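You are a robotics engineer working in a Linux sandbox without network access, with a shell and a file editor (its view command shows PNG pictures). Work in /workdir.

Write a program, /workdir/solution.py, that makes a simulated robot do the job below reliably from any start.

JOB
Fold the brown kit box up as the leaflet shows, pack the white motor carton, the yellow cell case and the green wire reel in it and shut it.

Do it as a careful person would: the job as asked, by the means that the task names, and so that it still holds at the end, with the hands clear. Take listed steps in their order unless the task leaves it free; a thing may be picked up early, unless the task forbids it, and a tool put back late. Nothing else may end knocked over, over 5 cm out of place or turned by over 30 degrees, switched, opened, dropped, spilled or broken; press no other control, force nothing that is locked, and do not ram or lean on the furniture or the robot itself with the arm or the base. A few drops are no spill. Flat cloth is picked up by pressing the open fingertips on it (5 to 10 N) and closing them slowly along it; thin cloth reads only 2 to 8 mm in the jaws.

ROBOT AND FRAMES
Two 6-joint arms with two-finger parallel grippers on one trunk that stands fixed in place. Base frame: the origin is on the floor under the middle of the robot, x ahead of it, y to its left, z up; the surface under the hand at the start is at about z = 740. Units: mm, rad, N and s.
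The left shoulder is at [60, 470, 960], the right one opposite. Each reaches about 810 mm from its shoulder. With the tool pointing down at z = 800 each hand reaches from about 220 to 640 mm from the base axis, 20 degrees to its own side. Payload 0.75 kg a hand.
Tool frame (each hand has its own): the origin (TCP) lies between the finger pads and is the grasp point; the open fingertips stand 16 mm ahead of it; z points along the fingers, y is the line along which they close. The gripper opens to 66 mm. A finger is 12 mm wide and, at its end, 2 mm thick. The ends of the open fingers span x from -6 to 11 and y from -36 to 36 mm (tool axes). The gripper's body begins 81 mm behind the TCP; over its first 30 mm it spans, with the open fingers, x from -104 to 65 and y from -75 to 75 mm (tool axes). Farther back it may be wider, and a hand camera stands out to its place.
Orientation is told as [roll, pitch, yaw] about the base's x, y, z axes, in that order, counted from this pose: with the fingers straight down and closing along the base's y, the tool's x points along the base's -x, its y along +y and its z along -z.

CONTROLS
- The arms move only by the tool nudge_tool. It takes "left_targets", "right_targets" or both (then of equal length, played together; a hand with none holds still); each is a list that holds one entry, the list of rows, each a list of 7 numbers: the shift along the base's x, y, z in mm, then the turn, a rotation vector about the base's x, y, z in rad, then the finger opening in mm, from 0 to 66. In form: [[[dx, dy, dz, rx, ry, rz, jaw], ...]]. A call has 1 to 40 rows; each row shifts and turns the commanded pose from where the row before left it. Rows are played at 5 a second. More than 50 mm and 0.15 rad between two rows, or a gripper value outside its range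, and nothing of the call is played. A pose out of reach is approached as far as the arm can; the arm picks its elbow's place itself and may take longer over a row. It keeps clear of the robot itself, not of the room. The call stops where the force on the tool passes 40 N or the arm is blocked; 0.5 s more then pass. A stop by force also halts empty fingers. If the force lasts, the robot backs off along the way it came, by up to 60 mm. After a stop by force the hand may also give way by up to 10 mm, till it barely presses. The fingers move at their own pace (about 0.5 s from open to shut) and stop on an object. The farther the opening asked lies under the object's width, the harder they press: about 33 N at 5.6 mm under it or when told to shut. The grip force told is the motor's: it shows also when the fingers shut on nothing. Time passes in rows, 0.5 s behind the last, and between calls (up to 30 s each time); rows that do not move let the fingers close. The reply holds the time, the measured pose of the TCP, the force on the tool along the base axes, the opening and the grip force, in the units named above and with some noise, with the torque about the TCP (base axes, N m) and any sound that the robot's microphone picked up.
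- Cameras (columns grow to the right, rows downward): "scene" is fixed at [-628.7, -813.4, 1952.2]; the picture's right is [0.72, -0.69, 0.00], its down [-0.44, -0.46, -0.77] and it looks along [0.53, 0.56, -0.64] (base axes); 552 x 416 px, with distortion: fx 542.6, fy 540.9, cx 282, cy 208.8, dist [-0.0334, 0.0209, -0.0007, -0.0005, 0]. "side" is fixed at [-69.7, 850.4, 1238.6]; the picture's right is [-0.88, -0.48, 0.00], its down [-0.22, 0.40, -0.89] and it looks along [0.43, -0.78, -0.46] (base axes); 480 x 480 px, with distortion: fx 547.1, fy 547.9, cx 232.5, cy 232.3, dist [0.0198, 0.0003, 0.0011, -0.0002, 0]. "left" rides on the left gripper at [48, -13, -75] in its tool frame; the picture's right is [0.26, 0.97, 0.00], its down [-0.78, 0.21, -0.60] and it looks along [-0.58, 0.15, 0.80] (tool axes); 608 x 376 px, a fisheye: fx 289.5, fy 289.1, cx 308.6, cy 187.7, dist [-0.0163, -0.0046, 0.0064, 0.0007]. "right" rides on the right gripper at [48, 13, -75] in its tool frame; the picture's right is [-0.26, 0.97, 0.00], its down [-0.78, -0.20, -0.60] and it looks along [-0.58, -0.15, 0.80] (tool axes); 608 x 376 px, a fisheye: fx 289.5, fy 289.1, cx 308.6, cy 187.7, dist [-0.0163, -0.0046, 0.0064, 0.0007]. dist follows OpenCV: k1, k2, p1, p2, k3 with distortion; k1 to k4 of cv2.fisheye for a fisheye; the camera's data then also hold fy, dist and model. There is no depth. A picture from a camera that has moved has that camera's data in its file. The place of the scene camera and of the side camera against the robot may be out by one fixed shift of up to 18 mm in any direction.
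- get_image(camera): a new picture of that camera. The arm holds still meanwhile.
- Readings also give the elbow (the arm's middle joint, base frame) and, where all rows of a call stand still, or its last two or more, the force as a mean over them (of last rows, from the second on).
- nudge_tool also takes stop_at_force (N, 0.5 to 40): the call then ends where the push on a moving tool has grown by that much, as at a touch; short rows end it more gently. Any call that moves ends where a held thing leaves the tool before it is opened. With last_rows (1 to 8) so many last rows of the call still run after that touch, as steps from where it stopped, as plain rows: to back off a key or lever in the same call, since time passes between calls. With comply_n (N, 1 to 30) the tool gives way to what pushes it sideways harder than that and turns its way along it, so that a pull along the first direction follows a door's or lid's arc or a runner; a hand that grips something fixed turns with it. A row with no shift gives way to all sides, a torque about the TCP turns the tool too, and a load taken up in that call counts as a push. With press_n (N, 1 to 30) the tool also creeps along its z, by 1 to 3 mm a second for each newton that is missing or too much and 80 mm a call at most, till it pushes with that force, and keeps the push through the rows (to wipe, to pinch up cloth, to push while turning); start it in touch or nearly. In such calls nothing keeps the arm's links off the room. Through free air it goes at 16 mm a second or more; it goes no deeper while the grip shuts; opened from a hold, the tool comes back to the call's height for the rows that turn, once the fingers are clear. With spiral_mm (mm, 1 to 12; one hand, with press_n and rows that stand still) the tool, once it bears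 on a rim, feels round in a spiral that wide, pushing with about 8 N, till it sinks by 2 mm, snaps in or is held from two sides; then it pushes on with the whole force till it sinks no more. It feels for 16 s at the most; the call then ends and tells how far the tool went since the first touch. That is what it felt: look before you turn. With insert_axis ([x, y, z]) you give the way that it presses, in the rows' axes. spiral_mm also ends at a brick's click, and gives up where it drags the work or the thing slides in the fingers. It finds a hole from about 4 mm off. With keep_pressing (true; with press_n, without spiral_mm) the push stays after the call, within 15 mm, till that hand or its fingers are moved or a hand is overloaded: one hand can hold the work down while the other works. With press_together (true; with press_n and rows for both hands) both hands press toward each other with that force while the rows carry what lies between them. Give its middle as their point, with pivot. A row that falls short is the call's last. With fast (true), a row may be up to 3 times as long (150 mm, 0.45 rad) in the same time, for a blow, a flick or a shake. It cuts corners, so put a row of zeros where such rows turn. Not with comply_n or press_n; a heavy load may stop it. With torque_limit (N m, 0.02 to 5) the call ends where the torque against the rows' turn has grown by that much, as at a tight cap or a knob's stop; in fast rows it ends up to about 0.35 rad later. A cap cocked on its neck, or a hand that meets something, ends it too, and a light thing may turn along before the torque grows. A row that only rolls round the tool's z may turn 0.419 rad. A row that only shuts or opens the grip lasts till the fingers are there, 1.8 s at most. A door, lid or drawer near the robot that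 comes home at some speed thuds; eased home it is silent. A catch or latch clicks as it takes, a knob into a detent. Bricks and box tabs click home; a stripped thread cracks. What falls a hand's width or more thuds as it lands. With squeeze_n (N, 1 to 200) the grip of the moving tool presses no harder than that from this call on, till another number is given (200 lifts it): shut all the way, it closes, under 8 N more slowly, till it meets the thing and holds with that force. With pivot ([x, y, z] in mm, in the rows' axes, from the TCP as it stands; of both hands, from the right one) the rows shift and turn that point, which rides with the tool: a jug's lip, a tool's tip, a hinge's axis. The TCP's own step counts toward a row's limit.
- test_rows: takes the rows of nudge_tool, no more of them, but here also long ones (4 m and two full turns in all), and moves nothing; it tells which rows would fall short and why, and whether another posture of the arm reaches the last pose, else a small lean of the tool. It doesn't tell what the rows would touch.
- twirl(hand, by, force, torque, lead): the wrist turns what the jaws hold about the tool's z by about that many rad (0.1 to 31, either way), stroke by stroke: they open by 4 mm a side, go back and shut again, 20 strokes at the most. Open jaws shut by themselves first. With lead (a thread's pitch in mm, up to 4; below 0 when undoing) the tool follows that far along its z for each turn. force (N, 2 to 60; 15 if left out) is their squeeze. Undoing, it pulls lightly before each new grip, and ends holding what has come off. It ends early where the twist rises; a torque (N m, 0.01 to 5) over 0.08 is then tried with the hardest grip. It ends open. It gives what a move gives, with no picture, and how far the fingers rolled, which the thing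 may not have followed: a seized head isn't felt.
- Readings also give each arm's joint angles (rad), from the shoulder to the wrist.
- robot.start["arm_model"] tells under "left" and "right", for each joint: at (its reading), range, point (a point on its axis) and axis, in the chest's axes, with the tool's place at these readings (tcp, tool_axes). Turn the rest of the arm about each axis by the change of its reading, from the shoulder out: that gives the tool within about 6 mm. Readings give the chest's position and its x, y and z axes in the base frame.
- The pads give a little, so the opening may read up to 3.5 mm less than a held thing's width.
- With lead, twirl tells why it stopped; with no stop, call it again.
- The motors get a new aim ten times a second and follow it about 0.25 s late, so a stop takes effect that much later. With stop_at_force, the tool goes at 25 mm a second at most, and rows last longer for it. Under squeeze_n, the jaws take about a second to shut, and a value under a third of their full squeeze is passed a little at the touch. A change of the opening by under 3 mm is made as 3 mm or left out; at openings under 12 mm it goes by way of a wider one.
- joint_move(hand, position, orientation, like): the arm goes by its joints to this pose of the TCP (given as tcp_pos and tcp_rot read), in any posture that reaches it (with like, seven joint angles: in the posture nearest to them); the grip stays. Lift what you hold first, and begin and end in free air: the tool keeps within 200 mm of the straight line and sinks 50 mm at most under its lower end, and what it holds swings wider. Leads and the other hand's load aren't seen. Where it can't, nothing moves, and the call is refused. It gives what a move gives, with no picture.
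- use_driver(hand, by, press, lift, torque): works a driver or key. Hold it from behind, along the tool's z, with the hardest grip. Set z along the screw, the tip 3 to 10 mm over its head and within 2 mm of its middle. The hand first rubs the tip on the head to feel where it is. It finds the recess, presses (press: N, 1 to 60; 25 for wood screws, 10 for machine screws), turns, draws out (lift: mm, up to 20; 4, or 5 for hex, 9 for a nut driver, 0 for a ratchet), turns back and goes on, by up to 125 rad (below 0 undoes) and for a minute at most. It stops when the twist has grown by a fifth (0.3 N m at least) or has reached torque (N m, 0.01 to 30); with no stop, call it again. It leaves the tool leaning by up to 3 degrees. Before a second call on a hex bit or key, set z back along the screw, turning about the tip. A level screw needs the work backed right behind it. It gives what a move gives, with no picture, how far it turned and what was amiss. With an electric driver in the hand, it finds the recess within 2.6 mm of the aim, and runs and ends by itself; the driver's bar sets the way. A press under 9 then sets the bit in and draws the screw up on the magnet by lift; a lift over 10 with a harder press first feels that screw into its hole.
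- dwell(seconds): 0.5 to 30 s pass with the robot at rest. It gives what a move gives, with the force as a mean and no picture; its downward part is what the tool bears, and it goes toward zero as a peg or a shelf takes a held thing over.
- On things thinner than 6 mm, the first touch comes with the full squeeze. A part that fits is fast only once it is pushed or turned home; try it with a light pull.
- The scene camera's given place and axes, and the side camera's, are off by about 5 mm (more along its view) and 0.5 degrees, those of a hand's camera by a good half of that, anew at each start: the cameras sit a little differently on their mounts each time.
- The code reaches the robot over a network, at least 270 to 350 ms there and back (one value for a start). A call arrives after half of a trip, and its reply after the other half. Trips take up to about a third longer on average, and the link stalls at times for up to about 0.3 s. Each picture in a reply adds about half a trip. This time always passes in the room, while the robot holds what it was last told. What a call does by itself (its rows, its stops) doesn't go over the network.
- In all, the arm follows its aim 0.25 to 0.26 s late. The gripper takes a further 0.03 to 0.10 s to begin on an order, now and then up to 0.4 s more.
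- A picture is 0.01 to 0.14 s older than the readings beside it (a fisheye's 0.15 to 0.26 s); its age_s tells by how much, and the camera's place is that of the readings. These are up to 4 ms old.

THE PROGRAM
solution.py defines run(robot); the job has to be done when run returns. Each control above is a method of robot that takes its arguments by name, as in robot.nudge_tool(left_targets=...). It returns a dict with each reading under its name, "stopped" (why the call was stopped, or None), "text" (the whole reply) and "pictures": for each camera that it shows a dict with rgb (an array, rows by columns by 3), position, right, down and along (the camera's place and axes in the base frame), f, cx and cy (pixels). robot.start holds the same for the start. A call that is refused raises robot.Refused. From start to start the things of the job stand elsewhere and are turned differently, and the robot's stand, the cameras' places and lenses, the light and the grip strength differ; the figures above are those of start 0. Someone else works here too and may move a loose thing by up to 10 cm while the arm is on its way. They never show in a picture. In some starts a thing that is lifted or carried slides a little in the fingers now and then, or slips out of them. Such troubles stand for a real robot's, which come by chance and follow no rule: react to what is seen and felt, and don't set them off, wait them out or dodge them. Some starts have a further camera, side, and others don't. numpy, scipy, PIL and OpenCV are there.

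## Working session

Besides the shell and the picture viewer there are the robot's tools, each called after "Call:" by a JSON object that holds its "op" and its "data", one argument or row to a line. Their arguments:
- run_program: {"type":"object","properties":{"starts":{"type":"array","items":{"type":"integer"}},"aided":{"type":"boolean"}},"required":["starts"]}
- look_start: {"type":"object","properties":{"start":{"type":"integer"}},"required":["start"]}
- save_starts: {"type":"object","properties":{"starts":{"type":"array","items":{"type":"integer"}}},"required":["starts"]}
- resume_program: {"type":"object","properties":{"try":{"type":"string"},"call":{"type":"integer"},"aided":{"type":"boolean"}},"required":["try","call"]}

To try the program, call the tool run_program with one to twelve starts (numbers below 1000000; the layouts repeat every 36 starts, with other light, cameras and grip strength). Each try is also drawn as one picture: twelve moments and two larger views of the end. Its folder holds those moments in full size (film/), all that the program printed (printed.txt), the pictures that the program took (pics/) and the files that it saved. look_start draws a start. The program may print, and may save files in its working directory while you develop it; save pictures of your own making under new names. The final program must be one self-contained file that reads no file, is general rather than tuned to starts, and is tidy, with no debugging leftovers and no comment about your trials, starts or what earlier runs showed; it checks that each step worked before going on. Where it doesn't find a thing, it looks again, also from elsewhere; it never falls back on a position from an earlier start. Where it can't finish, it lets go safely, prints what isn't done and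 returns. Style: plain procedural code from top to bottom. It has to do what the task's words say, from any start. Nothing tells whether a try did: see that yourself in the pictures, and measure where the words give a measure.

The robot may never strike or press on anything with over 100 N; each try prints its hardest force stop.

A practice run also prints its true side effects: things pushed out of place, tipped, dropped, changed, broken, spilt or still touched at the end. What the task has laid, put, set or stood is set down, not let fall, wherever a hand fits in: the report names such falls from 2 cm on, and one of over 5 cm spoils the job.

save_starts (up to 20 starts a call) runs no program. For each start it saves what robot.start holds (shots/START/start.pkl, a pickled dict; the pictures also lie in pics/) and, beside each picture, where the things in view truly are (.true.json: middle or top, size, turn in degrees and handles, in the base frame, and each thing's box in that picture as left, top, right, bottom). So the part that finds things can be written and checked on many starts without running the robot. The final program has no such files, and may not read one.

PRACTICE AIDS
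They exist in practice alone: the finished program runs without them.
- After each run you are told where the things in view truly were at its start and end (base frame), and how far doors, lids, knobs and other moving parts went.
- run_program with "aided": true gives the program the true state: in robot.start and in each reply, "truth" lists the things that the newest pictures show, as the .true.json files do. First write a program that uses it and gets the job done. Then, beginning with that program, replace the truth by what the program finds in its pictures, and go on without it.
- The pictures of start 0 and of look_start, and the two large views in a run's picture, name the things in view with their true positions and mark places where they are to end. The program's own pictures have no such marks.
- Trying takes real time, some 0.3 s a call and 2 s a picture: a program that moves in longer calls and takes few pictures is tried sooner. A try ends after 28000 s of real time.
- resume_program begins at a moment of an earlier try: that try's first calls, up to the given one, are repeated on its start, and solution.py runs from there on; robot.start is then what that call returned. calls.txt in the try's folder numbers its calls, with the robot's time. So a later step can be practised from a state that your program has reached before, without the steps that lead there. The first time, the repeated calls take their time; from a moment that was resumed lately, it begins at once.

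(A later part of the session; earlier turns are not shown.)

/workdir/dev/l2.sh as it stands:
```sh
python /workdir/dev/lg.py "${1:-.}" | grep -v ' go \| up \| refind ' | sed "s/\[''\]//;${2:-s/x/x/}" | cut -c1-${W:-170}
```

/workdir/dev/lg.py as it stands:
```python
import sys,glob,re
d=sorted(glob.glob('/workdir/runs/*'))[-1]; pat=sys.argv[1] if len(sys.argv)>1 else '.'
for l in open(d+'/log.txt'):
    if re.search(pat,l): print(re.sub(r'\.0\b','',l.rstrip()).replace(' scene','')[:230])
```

Call:
{"op": "resume_program", "data": {
  "try": "037_start14",
  "call": 228,
  "aided": true
}}

```text
start 14: the program ran to its end; ended at 690 s after 17 calls; force stops 0; side effects: none; picture: runs/038_start14/film.png
truly, at the start (base frame, mm): brown kit box middle [398.0, -18.0, 741.0], turned 173.0 degrees; white motor carton middle [512.0, 276.0, 755.0], turned -154.0 degrees; brown kit box inside top [398.0, -20.0, 743.0], turned 173.0 degrees; yellow cell case middle [334.0, -409.0, 751.0], turned -22.0 degrees; green wire reel middle [361.0, 366.0, 754.0], turned 20.0 degrees; brown kit box back wall middle [385.0, -133.0, 741.0], turned to -0.0 degrees (shut 90.0, open 0.0); brown kit box right back ear middle [274.0, -120.0, 741.0], turned to 0.0 degrees (shut 90.0, open 0.0); brown kit box right front ear middle [301.0, 111.0, 741.0], turned to -0.0 degrees (shut 90.0, open 0.0); brown kit box inner wall middle [418.0, 153.0, 741.0], turned to 0.0 degrees (shut 90.0, open 0.0); brown kit box wall top middle [415.0, 125.0, 741.0], turned to -0.0 degrees (shut 90.0, open 0.0); brown kit box front wall middle [411.0, 98.0, 741.0], turned to -0.0 degrees (shut 90.0, open 0.0); brown kit box lid middle [372.0, -244.0, 741.0], turned to 0.0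 degrees (shut 90.0, open 0.0); brown kit box right lid wing middle [271.0, -235.0, 741.0], turned to 0.0 degrees (shut 90.0, open 0.0); brown kit box right side middle [288.0, -5.0, 741.0], turned to 0.0 degrees (shut 90.0, open 0.0); brown kit box left back ear middle [495.0, -146.0, 741.0], turned to 0.0 degrees (shut 90.0, open 0.0); brown kit box left lid wing middle [472.0, -259.0, 741.0], turned to 0.0 degrees (shut 90.0, open 0.0)
truly, at the end (base frame, mm): brown kit box middle [420.0, 85.0, 741.0], turned -179.0 degrees; white motor carton middle [538.0, 275.0, 755.0], turned -153.0 degrees; brown kit box inside top [420.0, 83.0, 743.0], turned -179.0 degrees; yellow cell case middle [334.0, -409.0, 751.0], turned -22.0 degrees; green wire reel middle [361.0, 366.0, 754.0], turned 20.0 degrees; brown kit box wall top middle [419.0, 208.0, 783.0], turned to 25.4 degrees (shut 90.0, open 0.0); brown kit box inner wall middle [419.0, 187.0, 797.0], turned to 77.1 degrees (shut 90.0, open 0.0); brown kit box lid flap middle [423.0, -225.0, 761.0], turned to 99.0 degrees (shut 90.0, open 0.0); brown kit box right front ear middle [362.0, 174.0, 766.0], turned to 88.1 degrees (shut 90.0, open 0.0); brown kit box front wall middle [419.0, 192.0, 761.0], turned to 51.8 degrees (shut 90.0, open 0.0); brown kit box left front ear middle [477.0, 175.0, 766.0], turned to 88.1 degrees (shut 90.0, open 0.0); brown kit box right lid wing middle [342.0, -146.0, 761.0], turned to 95.9 degrees (shut 90.0, open 0.0); brown kit box lid middle [422.0, -142.0, 742.0], turned to -0.0 degrees (shut 90.0, open 0.0); brown kit box right side middle [334.0, 84.0, 766.0], turned to 91.0 degrees (shut 90.0, open 0.0); brown kit box left lid wing middle [502.0, -145.0, 761.0], turned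 to 96.2 degrees (shut 90.0, open 0.0); brown kit box left side middle [507.0, 86.0, 766.0], turned to 89.8 degrees (shut 90.0, open 0.0)
truly, parts that move: brown kit box back wall turns from 90 (shut) to 0 (open) degrees: -0 at the start, -3 to 0.9 on the way, 0 at the end; brown kit box right back ear turns from 90 (shut) to 0 (open) degrees: 0 at the start, -41.2 to 154.8 on the way, 87.1 at the end; brown kit box right front ear turns from 90 (shut) to 0 (open) degrees: -0 at the start, -41.2 to 154.6 on the way, 88.1 at the end; brown kit box inner wall turns from 90 (shut) to 0 (open) degrees: 0 at the start, 0 to 137.7 on the way, 77.1 at the end; brown kit box wall top turns from 90 (shut) to 0 (open) degrees: -0 at the start, -2 to 54.2 on the way, 25.4 at the end; brown kit box front wall turns from 90 (shut) to 0 (open) degrees: -0 at the start, -4.5 to 90.6 on the way, 51.8 at the end; brown kit box lid turns from 90 (shut) to 0 (open) degrees: 0 at the start, -1 to 3 on the way, -0 at the end; brown kit box right lid wing turns from 90 (shut) to 0 (open) degrees: 0 at the start, 0 to 167.1 on the way, 95.9 at the end
```

```bash
cd /workdir; W=190 sh dev/l2.sh . 's/wing[-+]=[0-9.]* //g;s/bear[-+]=[0-9.]* //g;s/flap=[0-9.]*//'
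```

```text
229 sweep l [-2.5 -86.1 54.7] d[-2.5 1.8 3.3] r[0.5 0.4 0.3] F[3 -5 6] g50.2
230 PIC sweep [418, 73, 741] -180 0 side+=90.8 side-=88.3 fear+=89.4 fear-=89.2 front=85.5 top=13.1 inner=71.6
231 fork l [0.8 -79.6 29.8] d[0.8 0.3 -1.8] r[-0.1 -0.3 -0.2] F[5 -6 5] g34.2
232 PIC fork [418, 73, 741] -180 0 side+=90.8 side-=88.6 fear+=89.4 fear-=89.2 front=84.8 top=11.7 inner=119.4
233 fork l [1.1 -82 22.6] d[1.1 -0.6 -0.4] r[-0.2 -0.5 -0.1] F[1 -1 5] g19.8 stopped in row 6 (left hand): the held thing left the tool; the commanded pose is now the measured one
234 PIC fork [418, 73, 741] -180 0 side+=90.8 side-=89.7 fear+=90 fear-=89.9 front=90.5 top=16.4 inner=137.6
235 clamp l [-0 -85.2 21.7] d[-0 2.9 3.7] r[0.5 0.3 -0.2] F[-4 6 2] g16.7
236 PIC clamp [419, 74, 742] 180 0 side+=90.8 side-=90 fear+=90.1 fear-=90 front=90.6 top=27.3 inner=133.7
237 seat l [-0.7 -88.9 16.1] d[-0.7 -0.8 4.1] r[0.1 0.2 -0.2] F[6 -6 23] g9.9
238 PIC seat [419, 74, 741] 180 0 side+=91 side-=90.4 fear+=90 fear-=90 front=90.6 top=54.2 inner=123.1
239 off l [0 -90.4 89.5] d[0 -2.4 -0.5] r[-0 -0.1 0.1] F[-1 1 -5] g31.2
240 PIC rolled [420, 85, 741] -179 0 side+=91 side-=89.8 fear+=88.1 fear-=88.1 front=51.8 top=25.4 inner=77.1
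245 PIC end [420, 85, 741] -179 0 side+=91 side-=89.8 fear+=88.1 fear-=88.1 front=51.8 top=25.4 inner=77.1 
wall 101
```

```bash
cd /workdir; ls; ls dev runs | head -100; cat solution.py; wc -l dev/*.py
```

```text
dev
geo.py
m.png
m2.png
pics
runs
shots
solution.py
start0
summ.py
dev:
__pycache__
base.py
boxm.py
cam.py
coll.py
ctl.py
e1.py
flatfit.py
l2.sh
lg.py
mock.py
prim.py
prim_old.py
rob.py
sheet.py

runs:
003_start5
004_start8
005_start8
006_start14
007_start14
008_start14
009_start14
010_start14
011_start14
012_start14
013_start14
014_start14
015_start14
016_start14
017_start14
018_start14
019_start14
020_start14
021_start14
022_start14
023_start14
024_start14
025_start14
026_start14
027_start14
028_start14
029_start14
030_start14
031_start14
032_start14
033_start14
034_start14
035_start14
036_start14
037_start14
038_start14
import sys; sys.path.insert(0,'/workdir/dev')
from prim import *
def run(robot):
    resume(robot,'037',228) if robot.start['t']>0 else init(robot,CAL[14])
    try: main()
    except RuntimeError as e: log('stop',e); print(e)
    finally: save()
def main():
    roll_front(scoop=False); lift('right'); park('left'); park('right'); look('end')
   55 dev/base.py
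   58 dev/boxm.py
   30 dev/cam.py
   21 dev/coll.py
  107 dev/ctl.py
   22 dev/e1.py
   57 dev/flatfit.py
    4 dev/lg.py
   40 dev/mock.py
  127 dev/prim.py
  112 dev/prim_old.py
   44 dev/rob.py
   14 dev/sheet.py
  691 total
```

```bash
cd /workdir; cat dev/base.py dev/ctl.py
```

```text
import numpy as np, cv2, time, os, sys, pickle
from scipy.spatial.transform import Rotation as Rot
np.set_printoptions(precision=2,suppress=True,linewidth=160)
R0=np.diag([-1.,1.,-1.])
def rpy2R(r): return Rot.from_euler('xyz',r).as_matrix()@R0
def R2rpy(R): return Rot.from_matrix(R@R0).as_euler('xyz')
def unit(v): v=np.asarray(v,float); return v/np.linalg.norm(v)
def frame(z,y=None,x=None):
    z=unit(z)
    if y is not None:
        y=np.asarray(y,float); y=unit(y-z*(y@z)); x=np.cross(y,z)
    else:
        x=np.asarray(x,float); x=unit(x-z*(x@z)); y=np.cross(z,x)
    return np.column_stack([x,y,z])
def pose(r,h): return np.array(r[h+'_tcp_pos'],float),rpy2R(r[h+'_tcp_rot'])
def rows_to(p0,Ra,p1,Rb,jaw,step=30,rstep=0.12,n=None):
    d=np.asarray(p1,float)-p0; w=Rot.from_matrix(Rb@Ra.T).as_rotvec()
    n=n or max(1,int(np.ceil(max(np.linalg.norm(d)/step,np.linalg.norm(w)/rstep))))
    return [[*map(float,d/n),*map(float,w/n),float(jaw)] for _ in range(n)]
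SGN={'left':-1,'right':1}
QLO=np.array([-3.05433,-1.81514,0.03491,-3.05433,-1.8326,-3.05433]); QHI=np.array([3.05433,1.22173,3.10669,3.05433,2.19911,3.05433])
def Rx(a): c,s=np.cos(a),np.sin(a); return np.array([[1,0,0],[0,c,-s],[0,s,c]])
def Ry(a): c,s=np.cos(a),np.sin(a); return np.array([[c,0,s],[0,1,0],[-s,0,c]])
def Rz(a): c,s=np.cos(a),np.sin(a); return np.array([[c,-s,0],[s,c,0],[0,0,1]])
def shoulder(h): return np.array([60.,-470.*SGN[h],960.])
def fk(h,q,full=False):
    s=SGN[h]; A=Rz(s*q[0]); B=A@Ry(q[1]); C=B@Ry(q[2]); D=C@Rz(s*q[3]); E=D@Ry(q[4]); F=E@Rz(s*q[5])
    S=shoulder(h); e=S+B@[60,0,300]; w=e+C@[0,0,300]; p=w+F@[0,0,199.7]
    if full: return p,F,[S,S,e,w,w,w],[s*A[:,2],A[:,1],A[:,1],s*C[:,2],D[:,1],s*F[:,2]]
    return p,F
def ik(h,p,R,like=None):
    s=SGN[h]; w=np.asarray(p,float)-199.7*R[:,2]-shoulder(h)
    q1=np.arctan2(w[1],w[0]); rho=np.hypot(w[0],w[1]); d=np.linalg.norm(w); a=np.hypot(60,300)
    c=(d*d+a*a-300**2)/(2*d*a); c2=(d*d-a*a-300**2)/(2*a*300)
    if abs(c)>1 or abs(c2)>1: return None
    off=np.arctan2(60,300); q2=np.arctan2(rho,w[2])-np.arccos(c)-off; q3=np.arccos(c2)+off
    M=(Rz(q1)@Ry(q2+q3)).T@R
    q5=np.arccos(np.clip(M[2,2],-1,1)); q4=np.arctan2(M[1,2],M[0,2]); q6=np.arctan2(M[2,1],-M[2,0])
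    q=np.array([s*q1,q2,q3,s*q4,q5,s*q6])
    if like is not None:
        wr=lambda x:(x+np.pi)%(2*np.pi)-np.pi
        alt=np.array([q[0],q2,q3,wr(q[3]+np.pi),-q5,wr(q[5]+np.pi)])
        if np.abs(alt-like).sum()<np.abs(q-like).sum(): q=alt
    return q
def qof(r,h): return np.delete(np.array(r[h+'_joint angles'],float),2)
def lean(az,tilt,roll=0):
    """fingers pointing down, tilted toward heading az; roll 0: closing line level, hand camera underneath"""
    return Rz(az)@Ry(np.pi-tilt)@Rz(roll)
D=np.radians
def jac(h,q):
    p,R,P,A=fk(h,q,True)
    return np.array([np.r_[np.cross(a,(p-o)/1000),a] for o,a in zip(P,A)]).T
def grav(h,q):
    p,R,P,A=fk(h,q,True); c=[(P[1]+P[2])/2,(P[2]+P[3])/2,P[3]+R[:,2]*110-R[:,0]*12]; m=[.8,.9,1.1]; first=[1,2,5]
    return np.array([sum(np.cross(c[k]-P[j],[0,0,-9.81*m[k]])@A[j]/1000 for k in range(3) if j<=first[k]) for j in range(6)])
from boxm import *
G={}; T0=time.time()
BAND=np.array([3,23,9,1.5,5,3.5])/1000; SAG=np.array([0,3.1,1.0,10,6,5])/1000
STIFF=np.array([130,200,600,36,100,25.])
FIRM=.8
TIP=np.array([3.,0,16])
CAL={14:{'left':[-8.4,12.1,-21.6,1.4,40.9,-37.4],'right':[-5.6,14.6,-22.1,-20.5,41.1,63.6]}}
def log(*a):
    with open('log.txt','a') as f: print(*a,file=f)
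def f1(v,n=1): return '['+' '.join(f'{a:.{n}f}' for a in v)+']'
def init(robot,cal=None):
    r=robot.start; G.update(robot=robot,r=r,rec=[],n=0,box={})
    for h in SGN:
        p,R=pose(r,h); q=qof(r,h); cmd=(p+[0,0,8.4],R@Rot.from_rotvec([-.017*SGN[h],-.015,0]).as_matrix())
        G[h]=dict(cmd=cmd,q=q,e=q-ik(h,*cmd,like=q),mid=np.zeros(6),jaw=float(np.clip(r[h+'_finger_gap'],0,66)),off=np.array(cal[h])/1000 if cal else np.zeros(6),way=np.zeros(6),push=np.zeros(6))
    if 'truth' in r: G['box']=box_from_truth({t['name']:t for t in r['truth']})
def save(): log('wall',round(time.time()-T0)); pickle.dump(G['rec'],open('rec.pkl','wb'))
def qread(h): return ik(h,*pose(G['r'],h),like=qof(G['r'],h))
def tip(h,q=None):
    p,R=fk(h,(qread(h) if q is None else q)+G[h]['off']); return p+R@TIP,R
def aim(h): return tip(h,G[h]['q'])
def inbox(p): b=G['box']; return Rz(b['yaw']).T@(p-[b['x'],b['y'],740])
def W(p): b=G['box']; return Rz(b['yaw'])@np.asarray(p,float)+[b['x'],b['y'],740]
def WR(R): return Rz(G['box']['yaw'])@R
def follow(paths,tag='',free=False,**kw):
    """paths: {hand:[(tip,R,jaw[,push]),...]} true poses; push: force (N) to exert, optionally at a point of the tool"""
    n=max(len(v) for v in paths.values()); rows={}
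    for h,v in paths.items():
        A=G[h]; rows[h]=[]
        for row in (v+[v[-1]]*n)[:n]:
            p,R,j=row[:3]; push=np.asarray(row[3],float) if len(row)>3 else np.zeros(3)
            q=ik(h,p-R@TIP,R,like=A['q']+A['off'])
            if q is None: raise RuntimeError(f'{tag}: {h} cannot reach {p}')
            if ((q-A['off']<QLO+.01)|(q-A['off']>QHI-.03)).any(): raise RuntimeError(f'{tag}: {h} joint limit {q} at {p}')
            q=q-A['off']; at=R@(row[4] if len(row)>4 else TIP)/1000; J=jac(h,q+A['off']); wrench=lambda f:J.T@np.r_[f,np.cross(at,f)]
            dq=q-A['q']+.25*wrench(push-A.get('f',0))/STIFF; A['f']=push
            w=np.clip(np.abs(dq)/.0015,0,1); A['way']=(1-w)*A['way']+w*np.sign(dq); A['q']=q
            if push[2]<-9: push=push+[0,0,FIRM*min(0,A['way'][1])*STIFF[1]*BAND[1]/np.hypot(*(p-shoulder(h))[:2])*1000]
            tau=wrench(push)
            qc=q-(A['mid']+SAG*grav(h,q)-BAND*A['way'])+tau/STIFF; pc,Rc=fk(h,qc); p0,Ra=A['cmd']
            d=pc-p0; d*=min(1,49/(np.linalg.norm(d)+1e-9)); w=Rot.from_matrix(Rc@Ra.T).as_rotvec(); w*=min(1,.148/(np.linalg.norm(w)+1e-9))
            rows[h].append([*map(float,d),*map(float,w),float(j)]); A['cmd']=(p0+d,Rot.from_rotvec(w).as_matrix()@Ra); A['jaw']=j
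    before={h:qread(h) for h in paths}
    for k in range(0,n,40):
        r=G['r']=G['robot'].nudge_tool(**{h+'_targets':[v[k:k+40]] for h,v in rows.items()},**kw); G['n']+=1
        if 'out of reach' in r['text']: r['stopped']='short'
        if r['stopped']: break
    out=[]
    for h in paths:
        A=G[h]; q=qread(h); p,R=tip(h); a,Ra=aim(h); B=Rz(G['box'].get('yaw',0)).T; A['err']=q-A['q']
        if free and not r['stopped'] and A.pop('lost',0): A['cmd']=(A['cmd'][0]+p-a,R@Ra.T@A['cmd'][1])
        elif free and not r['stopped']: A['mid']=A['mid']+.8*np.clip(A['err'],-.008,.008)*(np.abs(A['way'])>.9)*(np.abs(q-before[h])>.001)
        if r['stopped']: A['cmd']=fk(h,q-A['mid']-SAG*grav(h,q)); A['q']=q; A['lost']=True
        out.append(f"{h[0]} {f1(inbox(p))} d{f1(B@(p-a))} r{f1(np.degrees(B@Rot.from_matrix(R@Ra.T).as_rotvec()))} F{f1(B@r[h+'_force'],0)} g{r[h+'_finger_gap']}")
    extra=[l for l in r['text'].split('\n') if not l.startswith(('t:','left_','right_','chest','left joints','right joints','stop'))]
    log(G['n'],tag,' | '.join(out),r['stopped'] or '',extra or '')
    G['rec'].append(dict(kind='move',tag=tag,r={k:v for k,v in r.items() if k not in('pictures','truth')},st={h:dict(G[h]) for h in SGN},n=G['n']))
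    if r['stopped'] and ('body' in r['text'] or r['stopped']=='short'): raise RuntimeError('short')
    return r
def line(a,b,jaw,step=30,rstep=0.1,n=None,push=(0,0,0)):
    d=np.asarray(b[0],float)-a[0]; w=Rot.from_matrix(b[1]@a[1].T).as_rotvec()
    n=n or max(1,int(np.ceil(max(np.linalg.norm(d)/step,np.linalg.norm(w)/rstep))))
    return [(a[0]+d*i/n,Rot.from_rotvec(w*i/n).as_matrix()@a[1],jaw,push) for i in range(1,n+1)]
def go(h,p=None,R=None,jaw=None,tag='',step=30,hold=1,push=(0,0,0),free=False,**kw):
    a=aim(h); p=a[0] if p is None else np.array(p,float); R=a[1] if R is None else R
    jaw=G[h]['jaw'] if jaw is None else jaw; v=line(a,(p,R),jaw,step,push=push)
    return follow({h:v+v[-1:]*hold},tag,free,**kw)
def snap(c,tag=''):
    q=G['robot'].get_image(camera=c); G['n']+=1; p=q['pictures'][c]
    T={t['name']:t for t in q.get('truth',[])}
    G['rec'].append(dict(kind='pic',tag=tag,cam=c,pic=dict(p),truth=T,r={k:v for k,v in G['r'].items() if k not in('pictures','truth')},n=G['n'],st={h:dict(G[h]) for h in SGN}))
    if T:
        b=T.get('brown kit box',{}); G['seen']=box_from_truth(T,G.get('seen') or G['box'])
        log(G['n'],'PIC',c,tag,b.get('centre'),b.get('yaw'),b.get('tilt'),' '.join(f"{k}={T['brown kit box '+v]['now']}" for k,v in TN.items() if abs(T.get('brown kit box '+v,{}).get('now',0))>0.9))
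    return p,T
def sync():
    if type(G['robot']).__name__!='Mock': G['box']=dict(G['seen'])
def raw(moves,tag='',**kw):
    """moves: {hand:[(shift in box frame,jaw[,rotvec in box frame]),...]} plain rows, no compensation"""
    B=Rz(G['box']['yaw']); rows={}
    for h,v in moves.items():
        A=G[h]; rows[h]=[]
        for m in v:
            d=B@np.asarray(m[0],float); w=B@np.asarray(m[2] if len(m)>2 else (0,0,0),float); rows[h].append([*map(float,d),*map(float,w),float(m[1])]); A['jaw']=m[1]
            T=Rot.from_rotvec(w).as_matrix(); A['cmd']=(A['cmd'][0]+d,T@A['cmd'][1]); p,R=fk(h,A['q']); A['q']=ik(h,p+d,T@R,like=A['q'])
    r=G['r']=G['robot'].nudge_tool(**{h+'_targets':[v] for h,v in rows.items()},**kw); G['n']+=1; out=[]
    for h in moves:
        A=G[h]; p,R=tip(h); a,Ra=aim(h)
        if r['stopped']: A['cmd']=pose(r,h); A['q']=qread(h)
        out.append(f"{h[0]} {f1(inbox(p))} d{f1(B.T@(p-a))} r{f1(np.degrees(B.T@Rot.from_matrix(R@Ra.T).as_rotvec()))} F{f1(B.T@r[h+'_force'],0)} g{r[h+'_finger_gap']}/{r[h+'_gripper_force']}")
    extra=[l for l in r['text'].split('\n') if not l.startswith(('t:','left_','right_','chest','left joints','right joints','stop'))]
    log(G['n'],tag,' | '.join(out),r['stopped'] or '',extra or '')
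    G['rec'].append(dict(kind='move',tag=tag,r={k:v for k,v in r.items() if k not in('pictures','truth')},st={h:dict(G[h]) for h in SGN},n=G['n']))
    return r

def resume(robot,run,n):
    import glob
    rec=pickle.load(open(glob.glob(f'/workdir/runs/{run}*/rec.pkl')[0],'rb')); x=[x for x in rec if x['n']==n][-1]
    G.update(robot=robot,r=x['r'],rec=[],n=n,**{h:dict(x['st'][h]) for h in SGN}); G['box']={}
    for y in rec:
        if y['n']<=n and y['kind']=='pic' and y['truth']: G['box']=box_from_truth(y['truth'],G['box'])
    G['seen']=dict(G['box']); G['rec']=[y for y in rec if y['n']<=n and y['kind']=='pic'][-1:]
def wait(s): G['robot'].dwell(seconds=s); G['n']+=1
def gap(h): return float(np.clip(G['r'][h+'_finger_gap'],0,66))
def look(tag='',c='scene',**expect):
    snap(c,tag); sync()
    if type(G['robot']).__name__=='Mock': G['box'].update({k:D(v) for k,v in expect.items()})
```

```bash
cd /workdir; cat dev/prim.py
```

```text
from ctl import *
# name: hand, hinge point, outward azimuth, length, hand heading in the flap's frame
FLAPS={'side+':('left',(86.5,-55),0,49,90),'side-':('left',(-86.5,-55),180,49,-90),
       'wing+':('right',(82,255),0,39,-90),'wing-':('right',(-82,255),180,39,90),
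       'flap':('right',(0,313.5),90,40,90),'inner':('left',(0,-147.4),-90,45.1,-90)}
def fake(g):
    if type(G['robot']).__name__=='Mock': G['robot'].fake=g
def eased(h,p,R):
    """the pose, leant away from the shoulder as far as the reach needs"""
    d=(p-shoulder(h))*[1,1,0]; ax=np.cross(unit(d),[0,0,1])
    for t in range(0,45,1):
        Q=Rot.from_rotvec(ax*D(t)).as_matrix()@R; q=ik(h,p-Q@TIP,Q)
        if q is not None and q[1]<1.13 and q[2]>.45: break
    return p,Q
def swing(h,a,b,jaw):
    """free move whose turn follows the joints, so that the wrist never wraps round"""
    qa=ik(h,a[0]-a[1]@TIP,a[1],like=G[h]['q']); qb=ik(h,b[0]-b[1]@TIP,b[1])
    if qb is None: raise RuntimeError(f'{h} cannot reach {b[0]}')
    turn=sum(Rot.from_matrix(fk(h,qa+(qb-qa)*k/8)[1]@fk(h,qa+(qb-qa)*(k+1)/8)[1].T).magnitude() for k in range(8))
    n=int(max(np.linalg.norm(b[0]-a[0])/35,turn/.11))+1
    return [(*eased(h,a[0]+(b[0]-a[0])*k/n,fk(h,qa+(qb-qa)*k/n)[1]),jaw) for k in range(1,n+1)]
def travel(h,p,R,jaw,z=840,tag='go'):
    if G[h].get('lost'): a,Q=aim(h); follow({h:[(*eased(h,a+[0,0,dz],Q),G[h]['jaw']) for dz in(20,45,55,48,40,35,35)]},'refind',True)
    a=aim(h); z=max(z,p[2]); v=[]
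    if a[0][2]<z-5: b=eased(h,np.r_[a[0][:2],z],a[1]); v+=line(a,b,G[h]['jaw'],step=35); a=b
    b=eased(h,np.r_[p[:2],z],R); v+=swing(h,a,b,jaw)+line(b,(p,R),jaw,step=35)
    follow({h:v+v[-1:]},tag,True)
def drag(x,y,yaw):
    b=G['box']; P={'left':((0,-110),lean(D(100),D(10),D(90))),'right':((0,200),lean(D(-100),D(10),D(-90)))}
    at=lambda h,z,f=0:(W([*P[h][0],z]),WR(P[h][1]),0,(0,0,-f))
    for h in P: travel(h,*at(h,25)[:3])
    follow({h:[at(h,z) for z in(14,7)]+[at(h,3,f) for f in(3,7,7)] for h in P},'press'); v={h:[] for h in P}; a=np.array([b['x'],b['y'],b['yaw']]); d=np.array([x,y,yaw])-a; d[2]=(d[2]+np.pi)%(2*np.pi)-np.pi
    for k in np.r_[np.linspace(0,1,11)[1:],1]:
        b['x'],b['y'],b['yaw']=a+k*d
        for h in P: v[h].append(at(h,3,7))
    follow(v,'drag'); follow({h:[at(h,z) for z in(3,12,40,70)] for h in P},'up')
def park(h): travel(h,np.array([330,-SGN[h]*380,900.]),lean(SGN[h]*D(45),0),66)
def cs(a): return np.array([np.cos(D(a)),np.sin(D(a))])
def start_flap(name,bias=0,peek=False):
    h,hinge,out,L,az=FLAPS[name]; B=Rz(D(out)); H=np.array([*hinge,1.5]); base=lean(D(az),D(8 if name=='side-' else 5)); d=3 if name=='inner' else 8
    def row(x,z,g,phi,jaw,push=0):
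        """inner fingertip at x,z; fingers g apart"""
        T=B@Ry(-D(phi+bias)); R=T@base
        return (W(H+B@[x,0,z]+T@[g/2,0,0]),WR(R),jaw,(0,0,-push),TIP-R.T@T@[g/2,0,0])
    def inner():
        p=B.T@(inbox(tip(h)[0])-H); c=B.T@WR(np.eye(3)).T@tip(h)[1][:,1]; return (p-np.sign(c[0])*c*gap(h)/2)[[0,2]]
    def slipped():
        follow({h:[(aim(h)[0]+[0,0,z],aim(h)[1],G[h]['jaw']) for z in(6,20,45)]},'slip'); look(name+' slipped'); return False
    g=L+d+2; x0=-d-5; travel(h,*row(x0+6,14,g,-5,min(66,g+6))[:3]); fake(g-2)
    follow({h:[row(x0+6,z,g,-5,min(66,g+6)) for z in(9,6,4)]+[row(x0+x,3.2,g,-5,j,2) for x,j in((6,g+6),(4,g+3),(2,g),(0,g),(0,g))]},'butt',squeeze_n=200)
    t=-np.degrees(3/g)-.3
    follow({h:[row(x0,1.5,g,t,j,p) for j,p in((g,5),(g,10),(g,14),(L-8,14),(L-8,14))]+[row(x0,1.5,g,p,L-8,14) for p in(-2,-.5,2,5)]},'pinch',squeeze_n=7)
    g=gap(h); x=inner()[0]-1
    if g<L-5: return slipped()
    follow({h:[row(x,1.5,g,p,L-10,14) for p in(8,12,16,20,24)]},'lift',squeeze_n=11)
    if peek: snap('scene',f'{name} lifted')
    g=gap(h); x,z=inner()
    if g<L-7: return slipped()
    root=x+max(g+1.5-L,0)/cs(24)[0]; w=L*cs(10)[0]; g0=min(66,w+d+8); x1=root+w+6-g0; fake(w+2)
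    v=[row(x,1.5,g,p,g+3,10) for p in(18,13,9)]+[row(x,3,g,9,g+3)]+[row(x-(g0-g)/2,5,g0,9,g0)]*2
    v+=[row(x1,z,g0,-1.5,g0) for z in(6,5,3)]+[row(x1,1.5,g0,-1.5,g0,p) for p in(5,10,14)]
    follow({h:v},'regrip',squeeze_n=200)
    follow({h:[row(x1,1.5,g0,-1.5,w-12,14)]*3},'squeeze',squeeze_n=12); g=gap(h); x=inner()[0]
    follow({h:[row(x,1.5,g,p,w-12,14) for p in np.linspace(-1.5,48,11)[1:]]},'lever')
    if peek: snap('scene',f'{name} levered')
    g=gap(h); x,z=inner()
    if g<w-9: return slipped()
    follow({h:[row(x,1.5,g,p,g+3,10) for p in(42,36,30,24)]+[row(x,3,g,20,g+8)]+[row(x-4,z,g+10,p,min(66,g+14)) for z,p in((6,16),(6,12),(20,6),(45,0),(70,0))]},'off',squeeze_n=200)
    aside(h); look(name+' rest',**{name:30}); return True
def pusher(name,R,at):
    """rows for the outer pad as it folds a flap over its crease: angle of the flap, clearance outward, share of the force"""
    _,hinge,out,L,_=FLAPS[name]; B=Rz(D(out)); H=np.array([*hinge,1.5]); H[int(name!='flap')]=at; corner=5*np.hypot(*R[:2,2])
    def row(a,clear=0,share=1,rise=0,depth=8.):
        c,s=cs(a); r=L-depth; g=np.interp(a,[40,95],[64,18])
        x,z=(L*c+1.5*s,L*s-1.5*c-depth+corner) if a<90 else (r*c+1.5*s,r*s-1.5*c+corner)
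        f=share*((1.25*a+22)/(L if a<90 else r)+(L>45)*np.interp(a,[125,145],[0,8])); fx,fz=(-f*s,f*c) if a>90 else (-max(f,2.5*share),0)
        return (W(H+B@[x+clear-g/2,0,z+rise]),WR(R),g,WR(B)@[fx,0,fz],TIP+R.T@B@[g/2,0,0])
    return row
def push_over(name,top=160,hold=2,peek=False):
    if name=='flap':
        h,o='right','left'; pin(o,(0,150),lean(D(90),D(38)),14); f=pusher('flap',lean(D(180),D(3)),0)
    else:
        at=0 if name[0]=='s' else 238; sx=1 if name[-1]=='+' else -1; far=W([sx,at,0])[0]>W([0,at,0])[0]
        h,o=('left','right') if far==(W([0,at,0])[1]>0) else ('right','left')
        pin(o,(-sx*52,at+20*SGN[o]),lean(D(-90*SGN[o]),D(38)),14); f=pusher(name,lean(D(-90*SGN[h]),D(34)),at+20*SGN[h])
    fake(0); each=lambda keys,tag:follow({h:[f(*k) for k in keys]},tag,squeeze_n=200)
    travel(h,*f(26,10,0,25)[:3])
    each([(26,c,s,z,10) for c,s,z in((10,0,12),(10,0,3),(9,0,0),(5,0,0),(2,.3,0),(0,.7,0))]+[(a,0,1,0,np.interp(a,[26,90],[10,8])) for a in np.linspace(26,100,15)[1:]],'raise')
    if peek: snap('scene','raised')
    each([(a,) for a in np.r_[np.linspace(100,top,11)[1:],top]],'over')
    if peek: snap('scene','over')
    wait(hold); each([(a,0,(a-95)/65) for a in np.linspace(top,95,9)[1:]]+[(95,c,0,z) for c,z in((6,0),(10,2),(11,12),(11,30),(11,55))],'release')
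    lift(o,70); aside(h,o); look(name+' pushed',**{name:89})
def pin(h,at,R,force=10):
    fake(0); travel(h,W([*at,25]),WR(R),0); follow({h:[(W([*at,z]),WR(R),0,(0,0,-f)) for z,f in((14,0),(7,0),(3,0),(3,4),(3,8),(3,force),(3,force))]},'pin',squeeze_n=200)
def lift(h,dz=60,jaw=None):
    p,R=aim(h); follow({h:[(p+[0,0,z],R,G[h]['jaw'] if jaw is None else jaw) for z in(0,6,dz/3+4,dz*2/3+2,dz)]},'up')
def aside(*hands):
    follow({h:line(aim(h),(aim(h)[0]+[0,-SGN[h]*80,25],aim(h)[1]),G[h]['jaw'],n=3) for h in hands},'up')
def fold_ear(name,top=155,hold=2,r=42,z=30):
    sx=1 if name[-1]=='+' else -1; sy=-1 if name[0]=='f' else 1; h='left' if sy<0 else 'right'; H=np.array([86.5*sx,88*sy,0]); fake(3)
    if sy>0: r-=3
    def row(a,jaw,z=z,out=0,push=0):
        T=Rz(D(a)*sx*sy); return (*eased(h,W(H+T@[sx*out,sy*r,z]),WR(T@lean(D(90*sy*sx),0))),jaw,(0,0,-push))
    a0=-25; travel(h,*row(a0,56,70)[:3]); follow({h:[row(a0,56,zz) for zz in(55,42,z,z)]+[row(a0,j) for j in(30,0,0,0)]},'take',squeeze_n=200)
    follow({h:[row(a,0) for a in np.r_[np.linspace(a0,top,24)[1:],top]]},'turn'); wait(hold)
    follow({h:[row(a,0) for a in np.linspace(top,88,9)[1:]]+[row(88,24)]*2+[row(88,24,zz) for zz in(45,65,90)]},'back'); look(name+' rest',**{name:85})
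def spline(keys,n):
    k=np.array(keys,float); t=np.linspace(0,len(k)-1,(len(k)-1)*n+1)[1:]
    return np.array([np.interp(t,np.arange(len(k)),c) for c in k.T]).T
def roll_front(peek=True,scoop=True):
    h='left'; base=lean(D(180),D(3)); fake(0)
    def at(u,z,phi,g,fu=0,fz=0,jaw=None):
        """inner fingertip u inside the front crease, z above the table; hand leaning out by phi; fingers g apart"""
        T=Rx(D(phi)); R=T@base
        return (W([0,-91.5+u,z]+T@[0,-g/2,0]),WR(R),g if jaw is None else jaw,WR(np.eye(3))@[0,fu,fz],TIP+R.T@T@[0,g/2,0])
    def pk(t):
        if peek: snap('scene',t)
    if scoop:
        travel(h,*at(-116,12,35,0)[:3])
        follow({h:[at(*k) for k in((-114,6,35,0),(-110,3,35,0),(-105,2.5,35,0),(-101,2.5,35,0,1))]+[at(*k) for k in spline([(-101,2.5,35,0,1,0),(-96,6,35,0,3,0),(-90,22,35,0,3,0),(-79,40,35,0,2,0),(-60,55,35,0,2,0),(-38,63,35,0,1,0)],3)]},'scoop',squeeze_n=200); pk('scoop')
    follow({h:[at(*k) for k in spline([(-38,63,35,0,1,0),(-30,67,30,25,1,0),(-22,70,25,50,1,0),(-22,70,25,50,1,0),(0,72,20,50,1,0),(16,68,20,50,1,-1),(27,60,20,50,1,-2)],3)]},'sweep'); pk('sweep')
    follow({h:[at(*k) for k in spline([(27,60,20,50,1,-2),(30,52,20,48,0,-3),(30,44,18,40,0,-4),(28,36,15,34,0,-5)],3)]},'fork'); pk('fork')
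    follow({h:[at(*k) for k in spline([(28,36,15,34,0,-5),(25,29,10,28,0,-5),(21,24,5,22,0,-5)],3)]},'fork'); pk('fork')
    follow({h:[at(u,z,p,g,0,-3,j) for u,z,p,g,j in((17,21,2,18,13),(12,19,0,13,6),(8.4,18,0,10,0),(8.4,18,0,10,0),(8.4,18,0,10,0))]},'clamp'); pk('clamp')
    follow({h:[at(8.4,z,0,10,0,-8,0) for z in(16,14,12,12)]},'seat'); pk('seat')
    follow({h:[at(18.5,z,0,30) for z in(15,15,15,35,60,90)]},'off'); look('rolled')
```

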